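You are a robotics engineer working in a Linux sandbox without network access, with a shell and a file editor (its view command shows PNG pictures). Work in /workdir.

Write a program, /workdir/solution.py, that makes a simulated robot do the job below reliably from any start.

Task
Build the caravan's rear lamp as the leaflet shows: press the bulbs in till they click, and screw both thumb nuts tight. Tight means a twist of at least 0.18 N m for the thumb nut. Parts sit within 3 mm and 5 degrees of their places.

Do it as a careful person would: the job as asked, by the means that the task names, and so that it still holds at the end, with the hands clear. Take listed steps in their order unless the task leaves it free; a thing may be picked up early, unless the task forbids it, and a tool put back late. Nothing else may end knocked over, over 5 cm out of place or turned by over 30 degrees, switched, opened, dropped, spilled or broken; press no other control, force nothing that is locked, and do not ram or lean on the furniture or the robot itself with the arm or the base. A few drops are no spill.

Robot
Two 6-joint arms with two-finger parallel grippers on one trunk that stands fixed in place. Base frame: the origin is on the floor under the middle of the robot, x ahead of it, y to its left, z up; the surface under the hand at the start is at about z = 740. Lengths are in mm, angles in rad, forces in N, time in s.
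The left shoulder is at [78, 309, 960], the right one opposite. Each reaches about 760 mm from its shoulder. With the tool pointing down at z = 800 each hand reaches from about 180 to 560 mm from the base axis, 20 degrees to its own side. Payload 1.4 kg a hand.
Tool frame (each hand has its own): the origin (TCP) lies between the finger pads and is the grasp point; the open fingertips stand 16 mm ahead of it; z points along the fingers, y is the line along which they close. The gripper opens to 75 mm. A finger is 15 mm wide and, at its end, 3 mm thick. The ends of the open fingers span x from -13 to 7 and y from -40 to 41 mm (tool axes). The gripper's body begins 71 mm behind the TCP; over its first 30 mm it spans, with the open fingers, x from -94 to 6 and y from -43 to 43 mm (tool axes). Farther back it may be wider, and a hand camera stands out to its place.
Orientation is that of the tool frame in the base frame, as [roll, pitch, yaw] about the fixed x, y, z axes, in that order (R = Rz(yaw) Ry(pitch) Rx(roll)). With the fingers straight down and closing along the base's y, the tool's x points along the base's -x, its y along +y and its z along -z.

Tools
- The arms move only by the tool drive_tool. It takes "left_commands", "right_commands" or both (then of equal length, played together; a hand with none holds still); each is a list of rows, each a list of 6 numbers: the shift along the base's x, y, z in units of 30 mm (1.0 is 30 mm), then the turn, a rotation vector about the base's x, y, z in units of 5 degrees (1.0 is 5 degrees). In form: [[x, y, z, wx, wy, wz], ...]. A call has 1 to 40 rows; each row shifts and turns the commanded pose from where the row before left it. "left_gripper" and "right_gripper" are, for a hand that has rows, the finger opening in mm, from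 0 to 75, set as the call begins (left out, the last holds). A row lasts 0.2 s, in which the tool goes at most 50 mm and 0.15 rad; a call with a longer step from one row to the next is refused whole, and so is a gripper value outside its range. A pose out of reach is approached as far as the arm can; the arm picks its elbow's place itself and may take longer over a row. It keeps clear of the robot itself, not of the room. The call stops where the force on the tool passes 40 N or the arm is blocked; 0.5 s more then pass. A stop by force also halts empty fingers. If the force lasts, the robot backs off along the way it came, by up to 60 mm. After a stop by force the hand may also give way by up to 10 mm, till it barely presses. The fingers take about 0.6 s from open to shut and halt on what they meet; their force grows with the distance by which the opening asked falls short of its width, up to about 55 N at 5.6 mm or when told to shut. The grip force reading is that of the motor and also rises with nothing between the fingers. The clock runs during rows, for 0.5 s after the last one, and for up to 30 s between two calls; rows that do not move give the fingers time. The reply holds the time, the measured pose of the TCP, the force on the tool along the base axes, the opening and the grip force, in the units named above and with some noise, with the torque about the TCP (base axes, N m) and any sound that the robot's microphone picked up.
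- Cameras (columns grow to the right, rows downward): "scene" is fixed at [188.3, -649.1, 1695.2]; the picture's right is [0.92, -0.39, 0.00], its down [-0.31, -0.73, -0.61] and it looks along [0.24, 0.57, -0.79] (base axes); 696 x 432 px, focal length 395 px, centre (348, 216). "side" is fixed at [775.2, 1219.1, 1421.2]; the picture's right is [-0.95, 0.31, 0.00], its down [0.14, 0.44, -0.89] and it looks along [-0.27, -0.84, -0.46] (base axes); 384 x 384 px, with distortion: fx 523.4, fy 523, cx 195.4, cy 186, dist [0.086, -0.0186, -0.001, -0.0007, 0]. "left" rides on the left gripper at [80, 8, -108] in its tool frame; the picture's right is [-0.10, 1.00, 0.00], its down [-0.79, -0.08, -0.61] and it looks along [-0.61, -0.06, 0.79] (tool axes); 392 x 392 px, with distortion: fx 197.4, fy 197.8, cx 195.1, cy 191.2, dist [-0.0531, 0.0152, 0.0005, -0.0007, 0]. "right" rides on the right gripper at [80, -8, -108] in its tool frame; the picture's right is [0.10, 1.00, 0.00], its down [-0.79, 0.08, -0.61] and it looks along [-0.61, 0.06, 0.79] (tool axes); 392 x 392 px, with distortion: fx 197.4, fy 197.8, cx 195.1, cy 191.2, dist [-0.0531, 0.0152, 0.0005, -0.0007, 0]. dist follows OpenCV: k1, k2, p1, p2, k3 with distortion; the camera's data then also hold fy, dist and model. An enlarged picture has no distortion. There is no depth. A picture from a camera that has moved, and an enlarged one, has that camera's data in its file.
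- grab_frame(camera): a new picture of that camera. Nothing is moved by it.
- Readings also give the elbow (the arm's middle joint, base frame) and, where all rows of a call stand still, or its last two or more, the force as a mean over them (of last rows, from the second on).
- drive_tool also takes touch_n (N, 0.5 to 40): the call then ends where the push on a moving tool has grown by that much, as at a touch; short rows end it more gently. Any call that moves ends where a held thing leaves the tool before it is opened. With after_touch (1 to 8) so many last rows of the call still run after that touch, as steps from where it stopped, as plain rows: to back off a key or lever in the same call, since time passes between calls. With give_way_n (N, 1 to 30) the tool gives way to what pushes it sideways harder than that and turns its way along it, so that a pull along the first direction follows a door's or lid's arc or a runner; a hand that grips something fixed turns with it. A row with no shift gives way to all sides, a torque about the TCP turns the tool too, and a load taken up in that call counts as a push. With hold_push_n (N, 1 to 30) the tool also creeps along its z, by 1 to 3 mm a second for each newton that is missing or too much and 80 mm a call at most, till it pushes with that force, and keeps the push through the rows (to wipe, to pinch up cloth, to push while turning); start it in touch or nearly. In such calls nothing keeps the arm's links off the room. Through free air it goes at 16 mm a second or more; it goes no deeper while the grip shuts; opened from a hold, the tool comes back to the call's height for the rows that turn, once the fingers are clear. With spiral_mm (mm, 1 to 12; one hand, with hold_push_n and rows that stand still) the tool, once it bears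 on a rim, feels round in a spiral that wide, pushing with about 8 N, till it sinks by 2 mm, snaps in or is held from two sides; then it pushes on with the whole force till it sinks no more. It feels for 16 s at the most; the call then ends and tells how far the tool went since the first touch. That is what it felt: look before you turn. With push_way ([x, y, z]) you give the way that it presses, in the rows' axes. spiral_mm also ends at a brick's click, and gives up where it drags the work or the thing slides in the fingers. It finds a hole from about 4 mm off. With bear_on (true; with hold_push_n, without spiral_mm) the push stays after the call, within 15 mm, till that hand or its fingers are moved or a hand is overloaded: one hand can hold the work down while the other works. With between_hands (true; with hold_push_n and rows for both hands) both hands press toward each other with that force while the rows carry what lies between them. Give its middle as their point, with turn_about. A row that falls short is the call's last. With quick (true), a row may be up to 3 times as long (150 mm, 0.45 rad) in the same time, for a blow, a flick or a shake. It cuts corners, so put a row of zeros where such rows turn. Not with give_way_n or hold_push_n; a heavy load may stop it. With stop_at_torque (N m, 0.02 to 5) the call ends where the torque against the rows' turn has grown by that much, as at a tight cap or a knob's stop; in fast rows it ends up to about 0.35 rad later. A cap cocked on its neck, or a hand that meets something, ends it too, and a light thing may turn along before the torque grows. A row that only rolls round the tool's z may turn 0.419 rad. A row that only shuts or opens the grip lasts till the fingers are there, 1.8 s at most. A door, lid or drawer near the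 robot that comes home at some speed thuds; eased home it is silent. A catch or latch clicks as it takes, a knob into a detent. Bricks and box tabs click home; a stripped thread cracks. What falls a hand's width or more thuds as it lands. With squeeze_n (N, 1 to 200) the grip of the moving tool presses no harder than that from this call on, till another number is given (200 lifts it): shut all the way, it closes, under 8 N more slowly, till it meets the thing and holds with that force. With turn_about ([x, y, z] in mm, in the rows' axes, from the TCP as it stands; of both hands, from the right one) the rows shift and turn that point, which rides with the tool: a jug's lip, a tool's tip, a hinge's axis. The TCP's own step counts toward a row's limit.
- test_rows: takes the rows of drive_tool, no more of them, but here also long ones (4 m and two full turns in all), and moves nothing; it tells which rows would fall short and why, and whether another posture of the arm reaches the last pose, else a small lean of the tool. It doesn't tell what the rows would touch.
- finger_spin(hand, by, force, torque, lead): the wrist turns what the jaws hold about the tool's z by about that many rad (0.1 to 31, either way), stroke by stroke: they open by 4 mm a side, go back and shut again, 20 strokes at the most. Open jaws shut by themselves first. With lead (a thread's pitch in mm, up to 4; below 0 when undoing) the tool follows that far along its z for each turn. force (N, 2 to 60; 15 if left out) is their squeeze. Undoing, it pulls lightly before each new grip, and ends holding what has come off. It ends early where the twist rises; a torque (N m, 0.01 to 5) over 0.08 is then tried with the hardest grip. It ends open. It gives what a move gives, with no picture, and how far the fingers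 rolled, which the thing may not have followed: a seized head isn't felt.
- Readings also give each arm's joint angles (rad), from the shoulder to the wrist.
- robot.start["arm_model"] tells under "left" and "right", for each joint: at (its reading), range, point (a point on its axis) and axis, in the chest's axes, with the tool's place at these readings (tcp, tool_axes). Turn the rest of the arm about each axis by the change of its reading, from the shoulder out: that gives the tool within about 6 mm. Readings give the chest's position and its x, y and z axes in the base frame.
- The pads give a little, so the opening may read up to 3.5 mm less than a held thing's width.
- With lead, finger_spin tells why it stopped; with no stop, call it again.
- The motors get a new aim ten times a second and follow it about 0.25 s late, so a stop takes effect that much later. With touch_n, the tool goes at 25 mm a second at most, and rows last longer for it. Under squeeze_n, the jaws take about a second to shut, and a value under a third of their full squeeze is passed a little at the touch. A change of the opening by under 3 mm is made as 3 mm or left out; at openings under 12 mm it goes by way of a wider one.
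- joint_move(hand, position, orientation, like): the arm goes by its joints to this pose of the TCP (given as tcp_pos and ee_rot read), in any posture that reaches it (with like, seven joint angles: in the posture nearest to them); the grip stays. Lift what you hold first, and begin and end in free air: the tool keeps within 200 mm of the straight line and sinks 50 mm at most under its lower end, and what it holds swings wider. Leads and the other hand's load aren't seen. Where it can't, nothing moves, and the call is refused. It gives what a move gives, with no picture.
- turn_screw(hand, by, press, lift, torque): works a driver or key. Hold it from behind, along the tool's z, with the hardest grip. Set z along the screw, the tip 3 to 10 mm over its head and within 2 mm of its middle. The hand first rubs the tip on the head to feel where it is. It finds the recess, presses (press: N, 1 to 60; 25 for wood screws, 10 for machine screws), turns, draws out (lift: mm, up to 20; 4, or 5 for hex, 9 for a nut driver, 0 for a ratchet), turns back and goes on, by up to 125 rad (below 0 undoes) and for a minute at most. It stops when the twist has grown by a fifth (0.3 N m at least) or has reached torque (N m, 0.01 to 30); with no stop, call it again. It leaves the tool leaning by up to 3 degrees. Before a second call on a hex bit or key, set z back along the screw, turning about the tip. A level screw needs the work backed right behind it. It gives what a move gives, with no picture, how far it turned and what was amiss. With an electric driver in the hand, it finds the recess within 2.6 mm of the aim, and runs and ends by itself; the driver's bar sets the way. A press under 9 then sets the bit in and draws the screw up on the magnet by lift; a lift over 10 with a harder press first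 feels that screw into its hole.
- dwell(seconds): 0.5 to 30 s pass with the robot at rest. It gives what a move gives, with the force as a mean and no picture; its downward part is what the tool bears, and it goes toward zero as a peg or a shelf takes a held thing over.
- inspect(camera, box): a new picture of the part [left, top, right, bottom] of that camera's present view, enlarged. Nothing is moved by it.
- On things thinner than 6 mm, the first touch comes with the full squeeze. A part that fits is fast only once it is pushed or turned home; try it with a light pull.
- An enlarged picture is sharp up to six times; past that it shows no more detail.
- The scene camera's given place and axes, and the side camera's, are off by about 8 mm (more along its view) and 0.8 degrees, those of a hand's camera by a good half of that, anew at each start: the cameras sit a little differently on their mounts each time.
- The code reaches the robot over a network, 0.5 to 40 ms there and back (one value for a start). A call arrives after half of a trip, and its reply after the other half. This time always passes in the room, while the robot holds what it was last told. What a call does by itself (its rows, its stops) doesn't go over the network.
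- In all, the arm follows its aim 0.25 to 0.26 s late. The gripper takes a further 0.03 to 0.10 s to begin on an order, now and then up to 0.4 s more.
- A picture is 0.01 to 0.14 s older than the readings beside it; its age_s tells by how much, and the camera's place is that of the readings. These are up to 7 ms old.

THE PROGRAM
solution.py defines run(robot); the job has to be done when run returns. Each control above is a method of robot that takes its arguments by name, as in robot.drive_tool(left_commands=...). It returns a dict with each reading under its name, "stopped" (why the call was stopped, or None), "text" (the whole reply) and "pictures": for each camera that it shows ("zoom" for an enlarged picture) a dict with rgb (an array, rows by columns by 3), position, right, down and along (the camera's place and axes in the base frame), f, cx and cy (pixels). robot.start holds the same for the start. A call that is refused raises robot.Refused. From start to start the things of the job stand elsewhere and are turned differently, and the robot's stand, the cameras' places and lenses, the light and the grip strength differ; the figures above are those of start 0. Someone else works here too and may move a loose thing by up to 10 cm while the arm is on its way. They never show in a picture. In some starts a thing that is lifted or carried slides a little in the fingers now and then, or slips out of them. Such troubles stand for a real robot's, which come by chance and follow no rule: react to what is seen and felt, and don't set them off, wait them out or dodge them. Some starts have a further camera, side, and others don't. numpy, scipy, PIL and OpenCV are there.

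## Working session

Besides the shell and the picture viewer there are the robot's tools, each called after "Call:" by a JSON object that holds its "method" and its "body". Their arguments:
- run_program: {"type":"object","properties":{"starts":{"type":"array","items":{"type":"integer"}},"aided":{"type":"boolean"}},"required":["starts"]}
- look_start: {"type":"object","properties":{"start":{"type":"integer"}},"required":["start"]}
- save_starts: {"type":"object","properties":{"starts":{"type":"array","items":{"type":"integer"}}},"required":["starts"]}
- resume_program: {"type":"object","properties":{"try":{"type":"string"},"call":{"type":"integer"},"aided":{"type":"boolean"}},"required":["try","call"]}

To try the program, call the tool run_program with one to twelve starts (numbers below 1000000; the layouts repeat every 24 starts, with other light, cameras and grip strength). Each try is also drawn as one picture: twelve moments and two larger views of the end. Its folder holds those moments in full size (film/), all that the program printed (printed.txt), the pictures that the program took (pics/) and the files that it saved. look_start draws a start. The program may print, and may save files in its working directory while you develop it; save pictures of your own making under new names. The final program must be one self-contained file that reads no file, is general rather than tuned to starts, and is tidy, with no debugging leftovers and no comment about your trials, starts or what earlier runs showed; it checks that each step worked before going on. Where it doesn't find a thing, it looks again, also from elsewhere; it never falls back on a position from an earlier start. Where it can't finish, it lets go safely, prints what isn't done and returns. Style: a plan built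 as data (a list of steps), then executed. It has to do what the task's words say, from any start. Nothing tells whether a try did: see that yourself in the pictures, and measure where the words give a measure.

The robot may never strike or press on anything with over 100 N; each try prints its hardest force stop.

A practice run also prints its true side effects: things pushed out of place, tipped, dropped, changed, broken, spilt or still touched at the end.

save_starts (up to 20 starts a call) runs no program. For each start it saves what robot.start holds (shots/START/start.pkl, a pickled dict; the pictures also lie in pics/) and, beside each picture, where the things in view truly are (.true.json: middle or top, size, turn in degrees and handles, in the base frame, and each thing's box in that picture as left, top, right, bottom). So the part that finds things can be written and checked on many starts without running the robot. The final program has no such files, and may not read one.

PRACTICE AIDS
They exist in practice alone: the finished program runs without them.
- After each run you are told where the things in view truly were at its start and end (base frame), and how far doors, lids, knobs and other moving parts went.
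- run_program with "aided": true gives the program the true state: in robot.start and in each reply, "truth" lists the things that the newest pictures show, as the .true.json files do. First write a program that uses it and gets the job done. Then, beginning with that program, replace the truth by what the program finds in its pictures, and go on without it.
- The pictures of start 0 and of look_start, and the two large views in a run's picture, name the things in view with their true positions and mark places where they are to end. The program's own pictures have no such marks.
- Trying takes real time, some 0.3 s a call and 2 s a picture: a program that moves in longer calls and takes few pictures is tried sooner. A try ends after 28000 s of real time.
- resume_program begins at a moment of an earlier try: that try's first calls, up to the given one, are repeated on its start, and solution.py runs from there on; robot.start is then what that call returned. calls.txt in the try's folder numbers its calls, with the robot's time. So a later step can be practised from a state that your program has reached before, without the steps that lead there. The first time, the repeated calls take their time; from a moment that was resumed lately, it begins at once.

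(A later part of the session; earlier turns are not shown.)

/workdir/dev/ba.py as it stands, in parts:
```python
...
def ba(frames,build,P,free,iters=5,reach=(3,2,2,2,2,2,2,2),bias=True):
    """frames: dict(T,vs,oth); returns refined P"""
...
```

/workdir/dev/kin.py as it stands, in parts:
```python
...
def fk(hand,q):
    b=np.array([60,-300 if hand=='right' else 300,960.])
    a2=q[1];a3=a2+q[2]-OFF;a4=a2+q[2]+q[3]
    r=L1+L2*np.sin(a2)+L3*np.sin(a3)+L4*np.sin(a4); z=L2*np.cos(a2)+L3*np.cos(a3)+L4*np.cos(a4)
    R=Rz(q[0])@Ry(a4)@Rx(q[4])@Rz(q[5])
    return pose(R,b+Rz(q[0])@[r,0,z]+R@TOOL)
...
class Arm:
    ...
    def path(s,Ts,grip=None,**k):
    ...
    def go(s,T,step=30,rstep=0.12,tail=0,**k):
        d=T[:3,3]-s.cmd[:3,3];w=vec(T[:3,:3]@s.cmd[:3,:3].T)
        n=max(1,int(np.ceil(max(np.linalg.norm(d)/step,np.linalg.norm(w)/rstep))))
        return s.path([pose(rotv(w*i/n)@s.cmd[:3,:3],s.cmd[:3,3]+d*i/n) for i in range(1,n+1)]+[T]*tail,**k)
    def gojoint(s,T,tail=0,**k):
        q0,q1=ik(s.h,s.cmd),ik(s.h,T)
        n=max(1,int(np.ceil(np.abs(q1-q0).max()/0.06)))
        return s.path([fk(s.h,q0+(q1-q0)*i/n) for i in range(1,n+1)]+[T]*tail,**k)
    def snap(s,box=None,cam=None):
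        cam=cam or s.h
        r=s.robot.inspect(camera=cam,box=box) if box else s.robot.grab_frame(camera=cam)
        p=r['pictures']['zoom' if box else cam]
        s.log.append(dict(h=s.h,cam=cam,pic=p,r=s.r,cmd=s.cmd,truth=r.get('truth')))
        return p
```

Call:
{"method": "run_program", "body": {"starts": [0], "aided": true}}

```text
start 0: the program ran to its end; ended at 147 s after 102 calls; force stops 0; side effects: none; picture: runs/006_start0/film.png
truly, at the start (base frame, mm): lamp reflector middle [647.0, 442.0, 751.0], turned -9.0 degrees; orange lens middle [373.0, -143.0, 769.0], turned -35.0 degrees; lamp reflector middle [538.0, 494.0, 751.0], turned -49.0 degrees; red lens middle [347.0, 253.0, 769.0], turned 174.0 degrees; lamp reflector middle [433.0, -240.0, 751.0], turned 173.0 degrees; white lens middle [459.0, 268.0, 769.0], turned 157.0 degrees; lamp reflector middle [569.0, -275.0, 751.0], turned -87.0 degrees; red lens middle [660.0, -311.0, 769.0], turned -58.0 degrees; lens frame middle [669.0, -37.0, 746.0], turned -94.0 degrees; light bulb middle [655.0, -399.0, 751.0], turned -30.0 degrees; light bulb middle [547.0, -526.0, 751.0], turned -63.0 degrees; light bulb middle [492.0, -278.0, 751.0], turned -134.0 degrees; light bulb middle [379.0, -306.0, 751.0], turned -179.0 degrees; thumb nut middle [581.0, 305.0, 748.0], turned -55.0 degrees; thumb nut middle [687.0, 302.0, 748.0], turned 67.0 degrees; bulb holder middle [540.0, -405.0, 748.0], turned -90.0 degrees
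truly, at the end (base frame, mm): lamp reflector middle [647.0, 442.0, 751.0], turned -9.0 degrees; orange lens middle [373.0, -143.0, 769.0], turned -35.0 degrees; lamp reflector middle [538.0, 494.0, 751.0], turned -49.0 degrees; red lens middle [347.0, 253.0, 769.0], turned 174.0 degrees; lamp reflector middle [433.0, -240.0, 751.0], turned 173.0 degrees; white lens middle [459.0, 268.0, 769.0], turned 157.0 degrees; lamp reflector middle [569.0, -275.0, 751.0], turned -87.0 degrees; red lens middle [660.0, -311.0, 769.0], turned -58.0 degrees; lens frame middle [669.0, -37.0, 746.0], turned -94.0 degrees; light bulb middle [655.0, -399.0, 751.0], turned -30.0 degrees; light bulb middle [547.0, -526.0, 751.0], turned -63.0 degrees; light bulb middle [492.0, -278.0, 751.0], turned -134.0 degrees; light bulb middle [379.0, -306.0, 751.0], turned -179.0 degrees; thumb nut middle [581.0, 305.0, 748.0], turned -55.0 degrees; thumb nut middle [687.0, 302.0, 748.0], turned 67.0 degrees; rear lamp leaflet middle [852.0, -16.0, 873.0], turned -89.0 degrees
```

```bash
cd /workdir; cat runs/006_start0/out.txt
```

```text
steps
0 [  3.4 -11.3   6.9  10.8  -3.3   2. ] [-3.2, -2.0, 1.3]
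4 [  2.9 -10.4   9.    7.8  -3.5   1.5] [-3.6, -0.2, 0.6]
8 [ 3.8 -3.6  2.1  7.   3.3  4.1] [-2.9, -2.4, 0.6]
12 [ 4.   2.1 -5.1  8.7  4.3  7.2] [-3.9, -3.0, -1.5]
16 [ 3.8  2.6 -5.6  9.7  4.   7.1] [-1.6, -2.9, 0.4]
20 [  5.   10.3 -13.1  16.9  10.   11. ] [-2.9, -2.5, 0.1]
24 [  6.2  14.6 -18.2  23.9  15.   16.6] [-5.1, -3.7, -0.8]
28 [  7.   13.4 -16.5  23.4  15.2  17.4] [-2.7, -2.1, 0.5]
32 [ 12.2  17.8 -16.9  24.5  28.7  24.9] [-3.8, -3.0, -0.2]
36 [ 12.4  21.3 -19.7  24.8  28.4  28. ] [-3.6, -2.5, -0.1]
40 [ 15.1  31.5 -37.3  39.3  35.6  35.3] [-3.1, -3.7, -0.3]
36 [ 14.1  29.5 -33.5  30.5  33.9  34.4] [2.4, 0.5, 0.2]
32 [ 13.4  29.2 -32.7  29.8  33.7  33.8] [-0.3, -0.1, 0.2]
28 [ 12.4  29.1 -27.6  25.3  32.1  30. ] [2.3, 1.1, 0.5]
24 [ 13.   30.  -28.9  26.4  34.2  30.7] [1.2, 1.2, -0.7]
20 [ 10.3  29.1 -21.4  20.   29.6  24.3] [2.6, 1.6, -0.1]
16 [10.3 24.5 -6.3 13.2 24.8 23.7] [0.3, 0.6, 0.2]
12 [ 9.7 22.9 -3.5 10.  25.3 22.9] [1.6, 1.8, -1.1]
8 [ 7.8 23.4 -4.7 10.9 14.5 13.5] [-1.4, 0.3, -0.8]
4 [ 6.4 21.6 -3.8 10.8 11.5 13. ] [1.4, 0.9, -0.9]
0 [ 3.1 17.7 -4.   6.3  5.6  5.1] [2.7, 1.0, 0.1]
-4 [ 2.3 17.8 -5.8  8.6  7.2  4.4] [1.2, 1.3, 0.2]
-8 [-0.1 11.2 -0.5  0.2  0.8 -2.7] [2.3, 2.1, -0.4]
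-12 [-0.8  5.4  3.9 -2.1 -0.7 -4.7] [5.5, 3.4, -0.6]
-16 [-2.   3.4  5.3 -3.3  0.2 -9.8] [0.4, 0.8, -0.1]
-20 [ -6.4  -0.8   9.3  -8.9 -14.5 -14.6] [3.7, 1.5, 0.6]
-24 [ -6.7  -5.   11.2 -12.6 -13.4 -20.2] [3.0, 2.7, -0.1]
-28 [ -9.4 -17.9  31.9 -31.4 -18.3 -21.1] [4.0, 1.8, -0.5]
-32 [-12.4 -17.1  31.3 -31.6 -25.7 -26.7] [3.0, 2.6, -0.5]
-36 [-13.8 -15.6  29.1 -30.9 -26.2 -28. ] [-3.0, -0.6, -0.3]
-40 [-14.6 -19.4  32.3 -33.7 -27.3 -33.8] [0.9, 1.2, -0.9]
-36 [-14.5 -19.7  30.8 -31.9 -27.3 -33.6] [3.3, 1.5, -1.0]
-32 [-14.7 -19.4  31.  -32.5 -27.4 -33.9] [1.8, 0.9, -0.3]
-28 [-13.8 -18.9  30.4 -28.8 -26.  -32.7] [-1.1, -0.3, -0.2]
-24 [-10.6 -18.6  29.1 -28.4 -23.9 -27.9] [3.9, 2.5, 0.3]
-20 [-10.4 -19.   31.7 -24.2 -23.6 -24.1] [-0.5, 0.0, 0.7]
-16 [ -9.8 -19.2  31.7 -24.1 -20.6 -21.8] [0.1, -0.5, -0.4]
-12 [ -9.6 -19.1  31.1 -23.6 -20.5 -21.6] [0.4, 0.0, -0.3]
-8 [ -9.3 -17.7  23.8 -16.3 -15.2 -14.5] [-4.9, -3.1, -0.6]
-4 [ -8.2 -15.8  17.1 -10.5 -12.2  -8.7] [-3.8, -3.6, -0.5]
0 [ -6.5 -15.5  17.5 -11.  -11.6  -7.1] [-2.4, -1.0, 0.5]
a [-0.8  0.6  0.3  1.7  0.1  1.9] [1.3 2.2 4.3 2.3 2.  2.9] [-0.3 -0.6 -0.4 -0.4 -0.  -0. ] [1.  0.5 1.1 1.1 0.8 0.4]
b [2.8 3.1 4.  3.5 4.4 5.8] [1.2 2.6 3.7 3.2 0.8 1.6] [-2.5 -0.4 -2.7 -1.  -0.5 -0.4] [0.3 0.6 0.8 2.4 1.7 0.5]
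c [2.5 3.6 1.  2.7 4.7 6.9] [1.  0.9 4.3 3.2 1.6 0.9] [-1.5  0.  -2.1 -0.5 -0.3  0.2] [1.  0.4 1.4 1.8 1.1 0.5]
d [2.1 2.6 2.7 2.9 5.1 7.9] [0.7 0.9 1.7 2.9 1.5 1.8] [-1.7 -0.4 -2.1 -0.1 -0.1 -0.2] [0.5 0.5 0.7 1.8 1.  0.4]
e [ 3.3  2.9 -3.9  3.9  3.7  7. ] [1.2 1.  3.2 3.2 1.7 1.4] [-0.7  1.1 -0.4 -0.3  0.4  0.2] [0.6 0.7 1.2 1.1 0.7 0.3]
```

```bash
cd /workdir; df -h . | tail -1
cat > solution.py <<'E'
import sys; sys.path.insert(0,'/workdir/dev')
from kin import *
def run(robot):
    log=[]
    A={h:Arm(robot,h,log) for h in('right','left')}
    def look(h,az,t):
        s=1 if h=='right' else -1
        return fk(h,[s*np.radians(az),.25,np.pi-np.radians(t)-1.45-.25,1.45,0,0])
    for h in A: A[h].gojoint(look(h,-35,8))
    for h,a in A.items():
        for az,t in((-35,8),(-30,24),(5,24),(5,4),(45,4),(40,24)):
            a.gojoint(look(h,az,t),tail=2)
            a.snap([0,0,392,392]);a.snap([0,0,216,216]);a.snap([176,0,392,216])
        a.gojoint(look(h,0,4))
        for g in(75,40,10):
            a.go(a.cmd,grip=g,tail=3);w=g*.7+22;a.snap([int(196-w),int(185-w),int(196+w),int(185+w)])
        a.gojoint(look(h,-35,8),grip=75)
    sc=robot.start['pictures']['scene']
    for l in log:
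        for t in l.get('truth') or []:
            if 'leaflet' in t['name']: p=t['centre']
    try:
        d=np.array(p)-sc['position'];u=sc['cx']+sc['f']*(d@sc['right'])/(d@sc['along']);v=sc['cy']+sc['f']*(d@sc['down'])/(d@sc['along']);w=90
        a.snap([int(max(0,u-w)),int(max(0,v-w)),int(min(696,u+w)),int(min(432,v+w))],'scene')
    except Exception as e: print(e)
    pickle.dump(log,open('log.pkl','wb'))
E
```

```text
/dev/vda        252G  1.8G   80G   3% /
```

Call:
{"method": "run_program", "body": {"starts": [0,1,2,3,4,5,6,7,8,9,10,11], "aided": true}}

```text
start 0: the program ran to its end; ended at 54 s after 66 calls; force stops 0; side effects: none; picture: runs/007_start0/film.png
truly, at the start (base frame, mm): lamp reflector middle [647.0, 442.0, 751.0], turned -9.0 degrees; orange lens middle [373.0, -143.0, 769.0], turned -35.0 degrees; lamp reflector middle [538.0, 494.0, 751.0], turned -49.0 degrees; red lens middle [347.0, 253.0, 769.0], turned 174.0 degrees; lamp reflector middle [433.0, -240.0, 751.0], turned 173.0 degrees; white lens middle [459.0, 268.0, 769.0], turned 157.0 degrees; lamp reflector middle [569.0, -275.0, 751.0], turned -87.0 degrees; red lens middle [660.0, -311.0, 769.0], turned -58.0 degrees; lens frame middle [669.0, -37.0, 746.0], turned -94.0 degrees; light bulb middle [655.0, -399.0, 751.0], turned -30.0 degrees; light bulb middle [547.0, -526.0, 751.0], turned -63.0 degrees; light bulb middle [492.0, -278.0, 751.0], turned -134.0 degrees; light bulb middle [379.0, -306.0, 751.0], turned -179.0 degrees; thumb nut middle [581.0, 305.0, 748.0], turned -55.0 degrees; thumb nut middle [687.0, 302.0, 748.0], turned 67.0 degrees; bulb holder middle [540.0, -405.0, 748.0], turned -90.0 degrees
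truly, at the end (base frame, mm): lamp reflector middle [647.0, 442.0, 751.0], turned -9.0 degrees; orange lens middle [373.0, -143.0, 769.0], turned -35.0 degrees; lamp reflector middle [538.0, 494.0, 751.0], turned -49.0 degrees; red lens middle [347.0, 253.0, 769.0], turned 174.0 degrees; lamp reflector middle [433.0, -240.0, 751.0], turned 173.0 degrees; white lens middle [459.0, 268.0, 769.0], turned 157.0 degrees; lamp reflector middle [569.0, -275.0, 751.0], turned -87.0 degrees; red lens middle [660.0, -311.0, 769.0], turned -58.0 degrees; lens frame middle [669.0, -37.0, 746.0], turned -94.0 degrees; light bulb middle [655.0, -399.0, 751.0], turned -30.0 degrees; light bulb middle [547.0, -526.0, 751.0], turned -63.0 degrees; light bulb middle [492.0, -278.0, 751.0], turned -134.0 degrees; light bulb middle [379.0, -306.0, 751.0], turned -179.0 degrees; thumb nut middle [581.0, 305.0, 748.0], turned -55.0 degrees; thumb nut middle [687.0, 302.0, 748.0], turned 67.0 degrees; bulb holder middle [540.0, -405.0, 748.0], turned -90.0 degrees
cannot access local variable 'p' where it is not associated with a value

start 1: the program ran to its end; ended at 56 s after 66 calls; force stops 0; side effects: none; picture: runs/007_start1/film.png
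truly, at the start (base frame, mm): lamp reflector middle [673.0, 331.0, 751.0], turned 49.0 degrees; orange lens middle [394.0, 60.0, 769.0], turned -69.0 degrees; lamp reflector middle [441.0, 567.0, 751.0], turned 98.0 degrees; red lens middle [649.0, 448.0, 769.0], turned 105.0 degrees; lamp reflector middle [683.0, -3.0, 751.0], turned -8.0 degrees; white lens middle [518.0, 444.0, 769.0], turned 7.0 degrees; lamp reflector middle [291.0, 30.0, 751.0], turned -52.0 degrees; red lens middle [301.0, -263.0, 769.0], turned -1.0 degrees; lens frame middle [587.0, 100.0, 746.0], turned 90.0 degrees; light bulb middle [717.0, -248.0, 751.0], turned 77.0 degrees; light bulb middle [454.0, -221.0, 751.0], turned -117.0 degrees; light bulb middle [528.0, -126.0, 751.0], turned -64.0 degrees; light bulb middle [410.0, -145.0, 751.0], turned -89.0 degrees; thumb nut middle [361.0, 232.0, 748.0], turned -62.0 degrees; thumb nut middle [388.0, 462.0, 748.0], turned -12.0 degrees; bulb holder middle [540.0, -305.0, 748.0], turned -90.0 degrees
truly, at the end (base frame, mm): lamp reflector middle [673.0, 331.0, 751.0], turned 49.0 degrees; orange lens middle [394.0, 60.0, 769.0], turned -69.0 degrees; lamp reflector middle [441.0, 567.0, 751.0], turned 98.0 degrees; red lens middle [649.0, 448.0, 769.0], turned 105.0 degrees; lamp reflector middle [683.0, -3.0, 751.0], turned -8.0 degrees; white lens middle [518.0, 444.0, 769.0], turned 7.0 degrees; lamp reflector middle [291.0, 30.0, 751.0], turned -52.0 degrees; red lens middle [301.0, -263.0, 769.0], turned -1.0 degrees; lens frame middle [587.0, 100.0, 746.0], turned 90.0 degrees; light bulb middle [717.0, -248.0, 751.0], turned 77.0 degrees; light bulb middle [454.0, -221.0, 751.0], turned -117.0 degrees; light bulb middle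 [528.0, -126.0, 751.0], turned -64.0 degrees; light bulb middle [410.0, -145.0, 751.0], turned -89.0 degrees; thumb nut middle [361.0, 232.0, 748.0], turned -62.0 degrees; thumb nut middle [388.0, 462.0, 748.0], turned -12.0 degrees; bulb holder middle [540.0, -305.0, 748.0], turned -90.0 degrees
cannot access local variable 'p' where it is not associated with a value

start 2: the program ran to its end; ended at 55 s after 66 calls; force stops 0; side effects: none; picture: runs/007_start2/film.png
truly, at the start (base frame, mm): lamp reflector middle [335.0, 557.0, 751.0], turned -45.0 degrees; orange lens middle [713.0, -235.0, 769.0], turned 173.0 degrees; lamp reflector middle [599.0, 497.0, 751.0], turned 156.0 degrees; red lens middle [473.0, 419.0, 769.0], turned -88.0 degrees; lamp reflector middle [650.0, -83.0, 751.0], turned 157.0 degrees; white lens middle [309.0, 354.0, 769.0], turned 154.0 degrees; lamp reflector middle [337.0, -303.0, 751.0], turned -170.0 degrees; red lens middle [341.0, 71.0, 769.0], turned -135.0 degrees; lens frame middle [659.0, 256.0, 746.0], turned -95.0 degrees; light bulb middle [557.0, -383.0, 751.0], turned 170.0 degrees; light bulb middle [559.0, -72.0, 751.0], turned -69.0 degrees; light bulb middle [634.0, 1.0, 751.0], turned -25.0 degrees; light bulb middle [457.0, -77.0, 751.0], turned -165.0 degrees; thumb nut middle [403.0, 526.0, 748.0], turned -140.0 degrees; thumb nut middle [502.0, 520.0, 748.0], turned 65.0 degrees; bulb holder middle [540.0, -255.0, 748.0], turned -90.0 degrees
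truly, at the end (base frame, mm): lamp reflector middle [335.0, 557.0, 751.0], turned -45.0 degrees; orange lens middle [713.0, -235.0, 769.0], turned 173.0 degrees; lamp reflector middle [599.0, 497.0, 751.0], turned 156.0 degrees; red lens middle [473.0, 419.0, 769.0], turned -88.0 degrees; lamp reflector middle [650.0, -83.0, 751.0], turned 157.0 degrees; white lens middle [309.0, 354.0, 769.0], turned 154.0 degrees; lamp reflector middle [337.0, -303.0, 751.0], turned -170.0 degrees; red lens middle [341.0, 71.0, 769.0], turned -135.0 degrees; lens frame middle [659.0, 256.0, 746.0], turned -95.0 degrees; light bulb middle [557.0, -383.0, 751.0], turned 170.0 degrees; light bulb middle [559.0, -72.0, 751.0], turned -69.0 degrees; light bulb middle [634.0, 1.0, 751.0], turned -25.0 degrees; light bulb middle [457.0, -77.0, 751.0], turned -165.0 degrees; thumb nut middle [403.0, 526.0, 748.0], turned -140.0 degrees; thumb nut middle [502.0, 520.0, 748.0], turned 65.0 degrees; bulb holder middle [540.0, -255.0, 748.0], turned -90.0 degrees
cannot access local variable 'p' where it is not associated with a value

start 3: the program ran to its end; ended at 55 s after 66 calls; force stops 0; side effects: none; picture: runs/007_start3/film.png
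truly, at the start (base frame, mm): lamp reflector middle [538.0, 312.0, 751.0], turned 69.0 degrees; orange lens middle [451.0, -300.0, 769.0], turned 107.0 degrees; lamp reflector middle [262.0, 260.0, 751.0], turned 43.0 degrees; red lens middle [715.0, 260.0, 769.0], turned -4.0 degrees; lamp reflector middle [616.0, -261.0, 751.0], turned 29.0 degrees; white lens middle [491.0, 217.0, 769.0], turned -99.0 degrees; lamp reflector middle [596.0, -372.0, 751.0], turned 83.0 degrees; red lens middle [352.0, -455.0, 769.0], turned 53.0 degrees; lens frame middle [621.0, -20.0, 746.0], turned 83.0 degrees; light bulb middle [347.0, -97.0, 751.0], turned 146.0 degrees; light bulb middle [337.0, -282.0, 751.0], turned 107.0 degrees; light bulb middle [681.0, -440.0, 751.0], turned 10.0 degrees; light bulb middle [545.0, -304.0, 751.0], turned -87.0 degrees; thumb nut middle [748.0, 370.0, 748.0], turned 125.0 degrees; thumb nut middle [572.0, 374.0, 748.0], turned -13.0 degrees; bulb holder middle [540.0, -455.0, 748.0], turned -90.0 degrees
truly, at the end (base frame, mm): lamp reflector middle [538.0, 312.0, 751.0], turned 69.0 degrees; orange lens middle [451.0, -300.0, 769.0], turned 107.0 degrees; lamp reflector middle [262.0, 260.0, 751.0], turned 43.0 degrees; red lens middle [715.0, 260.0, 769.0], turned -4.0 degrees; lamp reflector middle [616.0, -261.0, 751.0], turned 29.0 degrees; white lens middle [491.0, 217.0, 769.0], turned -99.0 degrees; lamp reflector middle [596.0, -372.0, 751.0], turned 83.0 degrees; red lens middle [352.0, -455.0, 769.0], turned 53.0 degrees; lens frame middle [621.0, -20.0, 746.0], turned 83.0 degrees; light bulb middle [347.0, -97.0, 751.0], turned 146.0 degrees; light bulb middle [337.0, -282.0, 751.0], turned 107.0 degrees; light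 bulb middle [681.0, -440.0, 751.0], turned 10.0 degrees; light bulb middle [545.0, -304.0, 751.0], turned -87.0 degrees; thumb nut middle [748.0, 370.0, 748.0], turned 125.0 degrees; thumb nut middle [572.0, 374.0, 748.0], turned -13.0 degrees; bulb holder middle [540.0, -455.0, 748.0], turned -90.0 degrees
cannot access local variable 'p' where it is not associated with a value

start 4: the program ran to its end; ended at 54 s after 66 calls; force stops 0; side effects: none; picture: runs/007_start4/film.png
truly, at the start (base frame, mm): lamp reflector middle [699.0, 459.0, 751.0], turned 95.0 degrees; orange lens middle [494.0, -341.0, 769.0], turned 179.0 degrees; lamp reflector middle [409.0, 476.0, 751.0], turned -35.0 degrees; red lens middle [366.0, 151.0, 769.0], turned -26.0 degrees; lamp reflector middle [334.0, -92.0, 751.0], turned 67.0 degrees; white lens middle [566.0, 257.0, 769.0], turned -157.0 degrees; lamp reflector middle [340.0, -435.0, 751.0], turned 7.0 degrees; red lens middle [688.0, -345.0, 769.0], turned -5.0 degrees; lens frame middle [601.0, -23.0, 746.0], turned 92.0 degrees; light bulb middle [630.0, -523.0, 751.0], turned -168.0 degrees; light bulb middle [472.0, -526.0, 751.0], turned 25.0 degrees; light bulb middle [696.0, -436.0, 751.0], turned -32.0 degrees; light bulb middle [405.0, -452.0, 751.0], turned 170.0 degrees; thumb nut middle [654.0, 210.0, 748.0], turned -148.0 degrees; thumb nut middle [451.0, 314.0, 748.0], turned 57.0 degrees; bulb holder middle [540.0, -455.0, 748.0], turned -90.0 degrees
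truly, at the end (base frame, mm): lamp reflector middle [699.0, 459.0, 751.0], turned 95.0 degrees; orange lens middle [494.0, -341.0, 769.0], turned 179.0 degrees; lamp reflector middle [409.0, 476.0, 751.0], turned -35.0 degrees; red lens middle [366.0, 151.0, 769.0], turned -26.0 degrees; lamp reflector middle [334.0, -92.0, 751.0], turned 67.0 degrees; white lens middle [566.0, 257.0, 769.0], turned -157.0 degrees; lamp reflector middle [340.0, -435.0, 751.0], turned 7.0 degrees; red lens middle [688.0, -345.0, 769.0], turned -5.0 degrees; lens frame middle [601.0, -23.0, 746.0], turned 92.0 degrees; light bulb middle [630.0, -523.0, 751.0], turned -168.0 degrees; light bulb middle [472.0, -526.0, 751.0], turned 25.0 degrees; light bulb middle [696.0, -436.0, 751.0], turned -32.0 degrees; light bulb middle [405.0, -452.0, 751.0], turned 170.0 degrees; thumb nut middle [654.0, 210.0, 748.0], turned -148.0 degrees; thumb nut middle [451.0, 314.0, 748.0], turned 57.0 degrees; bulb holder middle [540.0, -455.0, 748.0], turned -90.0 degrees
cannot access local variable 'p' where it is not associated with a value

start 5: the program ran to its end; ended at 56 s after 66 calls; force stops 0; side effects: none; picture: runs/007_start5/film.png
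truly, at the start (base frame, mm): lamp reflector middle [615.0, 393.0, 751.0], turned -21.0 degrees; orange lens middle [278.0, -39.0, 769.0], turned -84.0 degrees; lamp reflector middle [324.0, 479.0, 751.0], turned -86.0 degrees; red lens middle [516.0, 428.0, 769.0], turned -179.0 degrees; lamp reflector middle [371.0, 152.0, 751.0], turned -32.0 degrees; white lens middle [627.0, 590.0, 769.0], turned 88.0 degrees; lamp reflector middle [318.0, -297.0, 751.0], turned -28.0 degrees; red lens middle [399.0, -72.0, 769.0], turned -46.0 degrees; lens frame middle [617.0, 161.0, 746.0], turned -90.0 degrees; light bulb middle [378.0, -214.0, 751.0], turned -97.0 degrees; light bulb middle [538.0, -110.0, 751.0], turned 95.0 degrees; light bulb middle [500.0, -347.0, 751.0], turned -44.0 degrees; light bulb middle [601.0, -162.0, 751.0], turned -146.0 degrees; thumb nut middle [379.0, 380.0, 748.0], turned 164.0 degrees; thumb nut middle [390.0, 274.0, 748.0], turned -42.0 degrees; bulb holder middle [540.0, -255.0, 748.0], turned -90.0 degrees
truly, at the end (base frame, mm): lamp reflector middle [615.0, 393.0, 751.0], turned -21.0 degrees; orange lens middle [278.0, -39.0, 769.0], turned -84.0 degrees; lamp reflector middle [324.0, 479.0, 751.0], turned -86.0 degrees; red lens middle [516.0, 428.0, 769.0], turned -179.0 degrees; lamp reflector middle [371.0, 152.0, 751.0], turned -32.0 degrees; white lens middle [627.0, 590.0, 769.0], turned 88.0 degrees; lamp reflector middle [318.0, -297.0, 751.0], turned -28.0 degrees; red lens middle [399.0, -72.0, 769.0], turned -46.0 degrees; lens frame middle [617.0, 161.0, 746.0], turned -90.0 degrees; light bulb middle [378.0, -214.0, 751.0], turned -97.0 degrees; light bulb middle [538.0, -110.0, 751.0], turned 95.0 degrees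; light bulb middle [500.0, -347.0, 751.0], turned -44.0 degrees; light bulb middle [601.0, -162.0, 751.0], turned -146.0 degrees; thumb nut middle [379.0, 380.0, 748.0], turned 164.0 degrees; thumb nut middle [390.0, 274.0, 748.0], turned -42.0 degrees; bulb holder middle [540.0, -255.0, 748.0], turned -90.0 degrees
cannot access local variable 'p' where it is not associated with a value

start 6: the program ran to its end; ended at 53 s after 66 calls; force stops 0; side effects: none; picture: runs/007_start6/film.png
truly, at the start (base frame, mm): lamp reflector middle [358.0, 183.0, 751.0], turned 26.0 degrees; orange lens middle [367.0, -260.0, 769.0], turned -21.0 degrees; lamp reflector middle [689.0, 555.0, 751.0], turned -45.0 degrees; red lens middle [365.0, 285.0, 769.0], turned 13.0 degrees; lamp reflector middle [606.0, -224.0, 751.0], turned 107.0 degrees; white lens middle [300.0, 581.0, 769.0], turned 145.0 degrees; lamp reflector middle [663.0, -381.0, 751.0], turned 57.0 degrees; red lens middle [558.0, -129.0, 769.0], turned -179.0 degrees; lens frame middle [664.0, 70.0, 746.0], turned -93.0 degrees; light bulb middle [326.0, -25.0, 751.0], turned 22.0 degrees; light bulb middle [420.0, -405.0, 751.0], turned 174.0 degrees; light bulb middle [472.0, -238.0, 751.0], turned -75.0 degrees; light bulb middle [676.0, -225.0, 751.0], turned 73.0 degrees; thumb nut middle [479.0, 456.0, 748.0], turned -105.0 degrees; thumb nut middle [648.0, 458.0, 748.0], turned -131.0 degrees; bulb holder middle [540.0, -305.0, 748.0], turned -90.0 degrees
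truly, at the end (base frame, mm): lamp reflector middle [358.0, 183.0, 751.0], turned 26.0 degrees; orange lens middle [367.0, -260.0, 769.0], turned -21.0 degrees; lamp reflector middle [689.0, 555.0, 751.0], turned -45.0 degrees; red lens middle [365.0, 285.0, 769.0], turned 13.0 degrees; lamp reflector middle [606.0, -224.0, 751.0], turned 107.0 degrees; white lens middle [300.0, 581.0, 769.0], turned 145.0 degrees; lamp reflector middle [663.0, -381.0, 751.0], turned 57.0 degrees; red lens middle [558.0, -129.0, 769.0], turned -179.0 degrees; lens frame middle [664.0, 70.0, 746.0], turned -93.0 degrees; light bulb middle [326.0, -25.0, 751.0], turned 22.0 degrees; light bulb middle [420.0, -405.0, 751.0], turned 174.0 degrees; light bulb middle [472.0, -238.0, 751.0], turned -75.0 degrees; light bulb middle [676.0, -225.0, 751.0], turned 73.0 degrees; thumb nut middle [479.0, 456.0, 748.0], turned -105.0 degrees; thumb nut middle [648.0, 458.0, 748.0], turned -131.0 degrees; bulb holder middle [540.0, -305.0, 748.0], turned -90.0 degrees
cannot access local variable 'p' where it is not associated with a value

start 7: the program ran to its end; ended at 57 s after 66 calls; force stops 0; side effects: none; picture: runs/007_start7/film.png
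truly, at the start (base frame, mm): lamp reflector middle [547.0, 208.0, 751.0], turned 118.0 degrees; orange lens middle [318.0, -190.0, 769.0], turned -166.0 degrees; lamp reflector middle [316.0, 39.0, 751.0], turned 140.0 degrees; red lens middle [462.0, 289.0, 769.0], turned -12.0 degrees; lamp reflector middle [350.0, -437.0, 751.0], turned -57.0 degrees; white lens middle [269.0, 177.0, 769.0], turned -35.0 degrees; lamp reflector middle [436.0, -320.0, 751.0], turned 90.0 degrees; red lens middle [605.0, -571.0, 769.0], turned -86.0 degrees; lens frame middle [632.0, -49.0, 746.0], turned -84.0 degrees; light bulb middle [625.0, -382.0, 751.0], turned -15.0 degrees; light bulb middle [577.0, -271.0, 751.0], turned 61.0 degrees; light bulb middle [728.0, -309.0, 751.0], turned 62.0 degrees; light bulb middle [679.0, -446.0, 751.0], turned 46.0 degrees; thumb nut middle [513.0, 398.0, 748.0], turned 97.0 degrees; thumb nut middle [698.0, 257.0, 748.0], turned -36.0 degrees; bulb holder middle [540.0, -455.0, 748.0], turned -90.0 degrees
truly, at the end (base frame, mm): lamp reflector middle [547.0, 208.0, 751.0], turned 118.0 degrees; orange lens middle [318.0, -190.0, 769.0], turned -166.0 degrees; lamp reflector middle [316.0, 39.0, 751.0], turned 140.0 degrees; red lens middle [462.0, 289.0, 769.0], turned -12.0 degrees; lamp reflector middle [350.0, -437.0, 751.0], turned -57.0 degrees; white lens middle [269.0, 177.0, 769.0], turned -35.0 degrees; lamp reflector middle [436.0, -320.0, 751.0], turned 90.0 degrees; red lens middle [605.0, -571.0, 769.0], turned -86.0 degrees; lens frame middle [632.0, -49.0, 746.0], turned -84.0 degrees; light bulb middle [625.0, -382.0, 751.0], turned -15.0 degrees; light bulb middle [577.0, -271.0, 751.0], turned 61.0 degrees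; light bulb middle [728.0, -309.0, 751.0], turned 62.0 degrees; light bulb middle [679.0, -446.0, 751.0], turned 46.0 degrees; thumb nut middle [513.0, 398.0, 748.0], turned 97.0 degrees; thumb nut middle [698.0, 257.0, 748.0], turned -36.0 degrees; bulb holder middle [540.0, -455.0, 748.0], turned -90.0 degrees
cannot access local variable 'p' where it is not associated with a value

start 8: the program ran to its end; ended at 54 s after 66 calls; force stops 0; side effects: none; picture: runs/007_start8/film.png
truly, at the start (base frame, mm): lamp reflector middle [503.0, 403.0, 751.0], turned -97.0 degrees; orange lens middle [356.0, -181.0, 769.0], turned 59.0 degrees; lamp reflector middle [442.0, 300.0, 751.0], turned -1.0 degrees; red lens middle [580.0, 379.0, 769.0], turned -8.0 degrees; lamp reflector middle [720.0, -171.0, 751.0], turned 30.0 degrees; white lens middle [322.0, 283.0, 769.0], turned 159.0 degrees; lamp reflector middle [478.0, -445.0, 751.0], turned -7.0 degrees; red lens middle [322.0, -297.0, 769.0], turned -15.0 degrees; lens frame middle [652.0, 101.0, 746.0], turned -93.0 degrees; light bulb middle [583.0, -468.0, 751.0], turned -72.0 degrees; light bulb middle [615.0, -257.0, 751.0], turned 76.0 degrees; light bulb middle [689.0, -268.0, 751.0], turned -59.0 degrees; light bulb middle [545.0, -165.0, 751.0], turned 108.0 degrees; thumb nut middle [455.0, 568.0, 748.0], turned -90.0 degrees; thumb nut middle [566.0, 244.0, 748.0], turned -180.0 degrees; bulb holder middle [540.0, -355.0, 748.0], turned -90.0 degrees
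truly, at the end (base frame, mm): lamp reflector middle [503.0, 403.0, 751.0], turned -97.0 degrees; orange lens middle [356.0, -181.0, 769.0], turned 59.0 degrees; lamp reflector middle [442.0, 300.0, 751.0], turned -1.0 degrees; red lens middle [580.0, 379.0, 769.0], turned -8.0 degrees; lamp reflector middle [720.0, -171.0, 751.0], turned 30.0 degrees; white lens middle [322.0, 283.0, 769.0], turned 159.0 degrees; lamp reflector middle [478.0, -445.0, 751.0], turned -7.0 degrees; red lens middle [322.0, -297.0, 769.0], turned -15.0 degrees; lens frame middle [652.0, 101.0, 746.0], turned -93.0 degrees; light bulb middle [583.0, -468.0, 751.0], turned -72.0 degrees; light bulb middle [615.0, -257.0, 751.0], turned 76.0 degrees; light bulb middle [689.0, -268.0, 751.0], turned -59.0 degrees; light bulb middle [545.0, -165.0, 751.0], turned 108.0 degrees; thumb nut middle [455.0, 568.0, 748.0], turned -90.0 degrees; thumb nut middle [566.0, 244.0, 748.0], turned -180.0 degrees; bulb holder middle [540.0, -355.0, 748.0], turned -90.0 degrees
cannot access local variable 'p' where it is not associated with a value

start 9: the program ran to its end; ended at 54 s after 66 calls; force stops 0; side effects: none; picture: runs/007_start9/film.png
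truly, at the start (base frame, mm): lamp reflector middle [624.0, 456.0, 751.0], turned 50.0 degrees; orange lens middle [407.0, -455.0, 769.0], turned -109.0 degrees; lamp reflector middle [350.0, 231.0, 751.0], turned -147.0 degrees; red lens middle [420.0, 421.0, 769.0], turned 147.0 degrees; lamp reflector middle [388.0, 10.0, 751.0], turned 175.0 degrees; white lens middle [683.0, 319.0, 769.0], turned 164.0 degrees; lamp reflector middle [314.0, -105.0, 751.0], turned -83.0 degrees; red lens middle [529.0, -323.0, 769.0], turned 167.0 degrees; lens frame middle [625.0, 61.0, 746.0], turned -89.0 degrees; light bulb middle [639.0, -231.0, 751.0], turned -77.0 degrees; light bulb middle [783.0, -395.0, 751.0], turned -59.0 degrees; light bulb middle [457.0, -254.0, 751.0], turned -69.0 degrees; light bulb middle [351.0, -174.0, 751.0], turned -146.0 degrees; thumb nut middle [375.0, 127.0, 748.0], turned 54.0 degrees; thumb nut middle [698.0, 417.0, 748.0], turned 62.0 degrees; bulb holder middle [540.0, -405.0, 748.0], turned -90.0 degrees
truly, at the end (base frame, mm): lamp reflector middle [624.0, 456.0, 751.0], turned 50.0 degrees; orange lens middle [407.0, -455.0, 769.0], turned -109.0 degrees; lamp reflector middle [350.0, 231.0, 751.0], turned -147.0 degrees; red lens middle [420.0, 421.0, 769.0], turned 147.0 degrees; lamp reflector middle [388.0, 10.0, 751.0], turned 175.0 degrees; white lens middle [683.0, 319.0, 769.0], turned 164.0 degrees; lamp reflector middle [314.0, -105.0, 751.0], turned -83.0 degrees; red lens middle [529.0, -323.0, 769.0], turned 167.0 degrees; lens frame middle [625.0, 61.0, 746.0], turned -89.0 degrees; light bulb middle [639.0, -231.0, 751.0], turned -77.0 degrees; light bulb middle [783.0, -395.0, 751.0], turned -59.0 degrees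; light bulb middle [457.0, -254.0, 751.0], turned -69.0 degrees; light bulb middle [351.0, -174.0, 751.0], turned -146.0 degrees; thumb nut middle [375.0, 127.0, 748.0], turned 54.0 degrees; thumb nut middle [698.0, 417.0, 748.0], turned 62.0 degrees; bulb holder middle [540.0, -405.0, 748.0], turned -90.0 degrees
cannot access local variable 'p' where it is not associated with a value

start 10: the program ran to its end; ended at 55 s after 66 calls; force stops 0; side effects: none; picture: runs/007_start10/film.png
truly, at the start (base frame, mm): lamp reflector middle [429.0, 377.0, 751.0], turned 151.0 degrees; orange lens middle [289.0, -100.0, 769.0], turned -1.0 degrees; lamp reflector middle [396.0, 186.0, 751.0], turned -36.0 degrees; red lens middle [371.0, 8.0, 769.0], turned -125.0 degrees; lamp reflector middle [690.0, -352.0, 751.0], turned -58.0 degrees; white lens middle [719.0, 401.0, 769.0], turned 40.0 degrees; lamp reflector middle [361.0, -555.0, 751.0], turned 1.0 degrees; red lens middle [461.0, -344.0, 769.0], turned -97.0 degrees; lens frame middle [680.0, -78.0, 746.0], turned 80.0 degrees; light bulb middle [332.0, -453.0, 751.0], turned -162.0 degrees; light bulb middle [534.0, -275.0, 751.0], turned -21.0 degrees; light bulb middle [274.0, -314.0, 751.0], turned -9.0 degrees; light bulb middle [297.0, -218.0, 751.0], turned -147.0 degrees; thumb nut middle [602.0, 213.0, 748.0], turned -65.0 degrees; thumb nut middle [502.0, 250.0, 748.0], turned 33.0 degrees; bulb holder middle [540.0, -455.0, 748.0], turned -90.0 degrees
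truly, at the end (base frame, mm): lamp reflector middle [429.0, 377.0, 751.0], turned 151.0 degrees; orange lens middle [289.0, -100.0, 769.0], turned -1.0 degrees; lamp reflector middle [396.0, 186.0, 751.0], turned -36.0 degrees; red lens middle [371.0, 8.0, 769.0], turned -125.0 degrees; lamp reflector middle [690.0, -352.0, 751.0], turned -58.0 degrees; white lens middle [719.0, 401.0, 769.0], turned 40.0 degrees; lamp reflector middle [361.0, -555.0, 751.0], turned 1.0 degrees; red lens middle [461.0, -344.0, 769.0], turned -97.0 degrees; lens frame middle [680.0, -78.0, 746.0], turned 80.0 degrees; light bulb middle [332.0, -453.0, 751.0], turned -162.0 degrees; light bulb middle [534.0, -275.0, 751.0], turned -21.0 degrees; light bulb middle [274.0, -314.0, 751.0], turned -9.0 degrees; light bulb middle [297.0, -218.0, 751.0], turned -147.0 degrees; thumb nut middle [602.0, 213.0, 748.0], turned -65.0 degrees; thumb nut middle [502.0, 250.0, 748.0], turned 33.0 degrees; bulb holder middle [540.0, -455.0, 748.0], turned -90.0 degrees
cannot access local variable 'p' where it is not associated with a value

start 11: the program ran to its end; ended at 53 s after 66 calls; force stops 0; side effects: none; picture: runs/007_start11/film.png
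truly, at the start (base frame, mm): lamp reflector middle [344.0, 43.0, 751.0], turned -34.0 degrees; orange lens middle [284.0, -373.0, 769.0], turned -163.0 degrees; lamp reflector middle [568.0, 288.0, 751.0], turned 76.0 degrees; red lens middle [532.0, 488.0, 769.0], turned 154.0 degrees; lamp reflector middle [403.0, -429.0, 751.0], turned -171.0 degrees; white lens middle [371.0, 292.0, 769.0], turned -30.0 degrees; lamp reflector middle [732.0, -311.0, 751.0], turned 27.0 degrees; red lens middle [534.0, -331.0, 769.0], turned 27.0 degrees; lens frame middle [639.0, 48.0, 746.0], turned -89.0 degrees; light bulb middle [732.0, -473.0, 751.0], turned 147.0 degrees; light bulb middle [434.0, -319.0, 751.0], turned -140.0 degrees; light bulb middle [566.0, -552.0, 751.0], turned -55.0 degrees; light bulb middle [630.0, -385.0, 751.0], turned -37.0 degrees; thumb nut middle [407.0, 156.0, 748.0], turned 159.0 degrees; thumb nut middle [535.0, 383.0, 748.0], turned 89.0 degrees; bulb holder middle [540.0, -455.0, 748.0], turned -90.0 degrees
truly, at the end (base frame, mm): lamp reflector middle [344.0, 43.0, 751.0], turned -34.0 degrees; orange lens middle [284.0, -373.0, 769.0], turned -163.0 degrees; lamp reflector middle [568.0, 288.0, 751.0], turned 76.0 degrees; red lens middle [532.0, 488.0, 769.0], turned 154.0 degrees; lamp reflector middle [403.0, -429.0, 751.0], turned -171.0 degrees; white lens middle [371.0, 292.0, 769.0], turned -30.0 degrees; lamp reflector middle [732.0, -311.0, 751.0], turned 27.0 degrees; red lens middle [534.0, -331.0, 769.0], turned 27.0 degrees; lens frame middle [639.0, 48.0, 746.0], turned -89.0 degrees; light bulb middle [732.0, -473.0, 751.0], turned 147.0 degrees; light bulb middle [434.0, -319.0, 751.0], turned -140.0 degrees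; light bulb middle [566.0, -552.0, 751.0], turned -55.0 degrees; light bulb middle [630.0, -385.0, 751.0], turned -37.0 degrees; thumb nut middle [407.0, 156.0, 748.0], turned 159.0 degrees; thumb nut middle [535.0, 383.0, 748.0], turned 89.0 degrees; bulb holder middle [540.0, -455.0, 748.0], turned -90.0 degrees
cannot access local variable 'p' where it is not associated with a value
```

```bash
cd /workdir
cat > /tmp/v.py <<'E'
import pickle,numpy as np
from PIL import Image
rows=[]
for s,idx in((9,[0,3,6,9,12,15]),(3,[21,24,27,30,33,36])):
    P=[l['pic']['rgb'] for l in pickle.load(open(f'runs/007_start{s}/log.pkl','rb')) if 'pic' in l]
    rows+=[np.hstack([P[i][:260] for i in idx[:3]]),np.hstack([P[i][:260] for i in idx[3:]])]
rows.append(np.hstack(P[18:21]))
Image.fromarray(np.vstack(rows)).save('/tmp/a.png')
E
python3 /tmp/v.py
```

```text
(no output)
```

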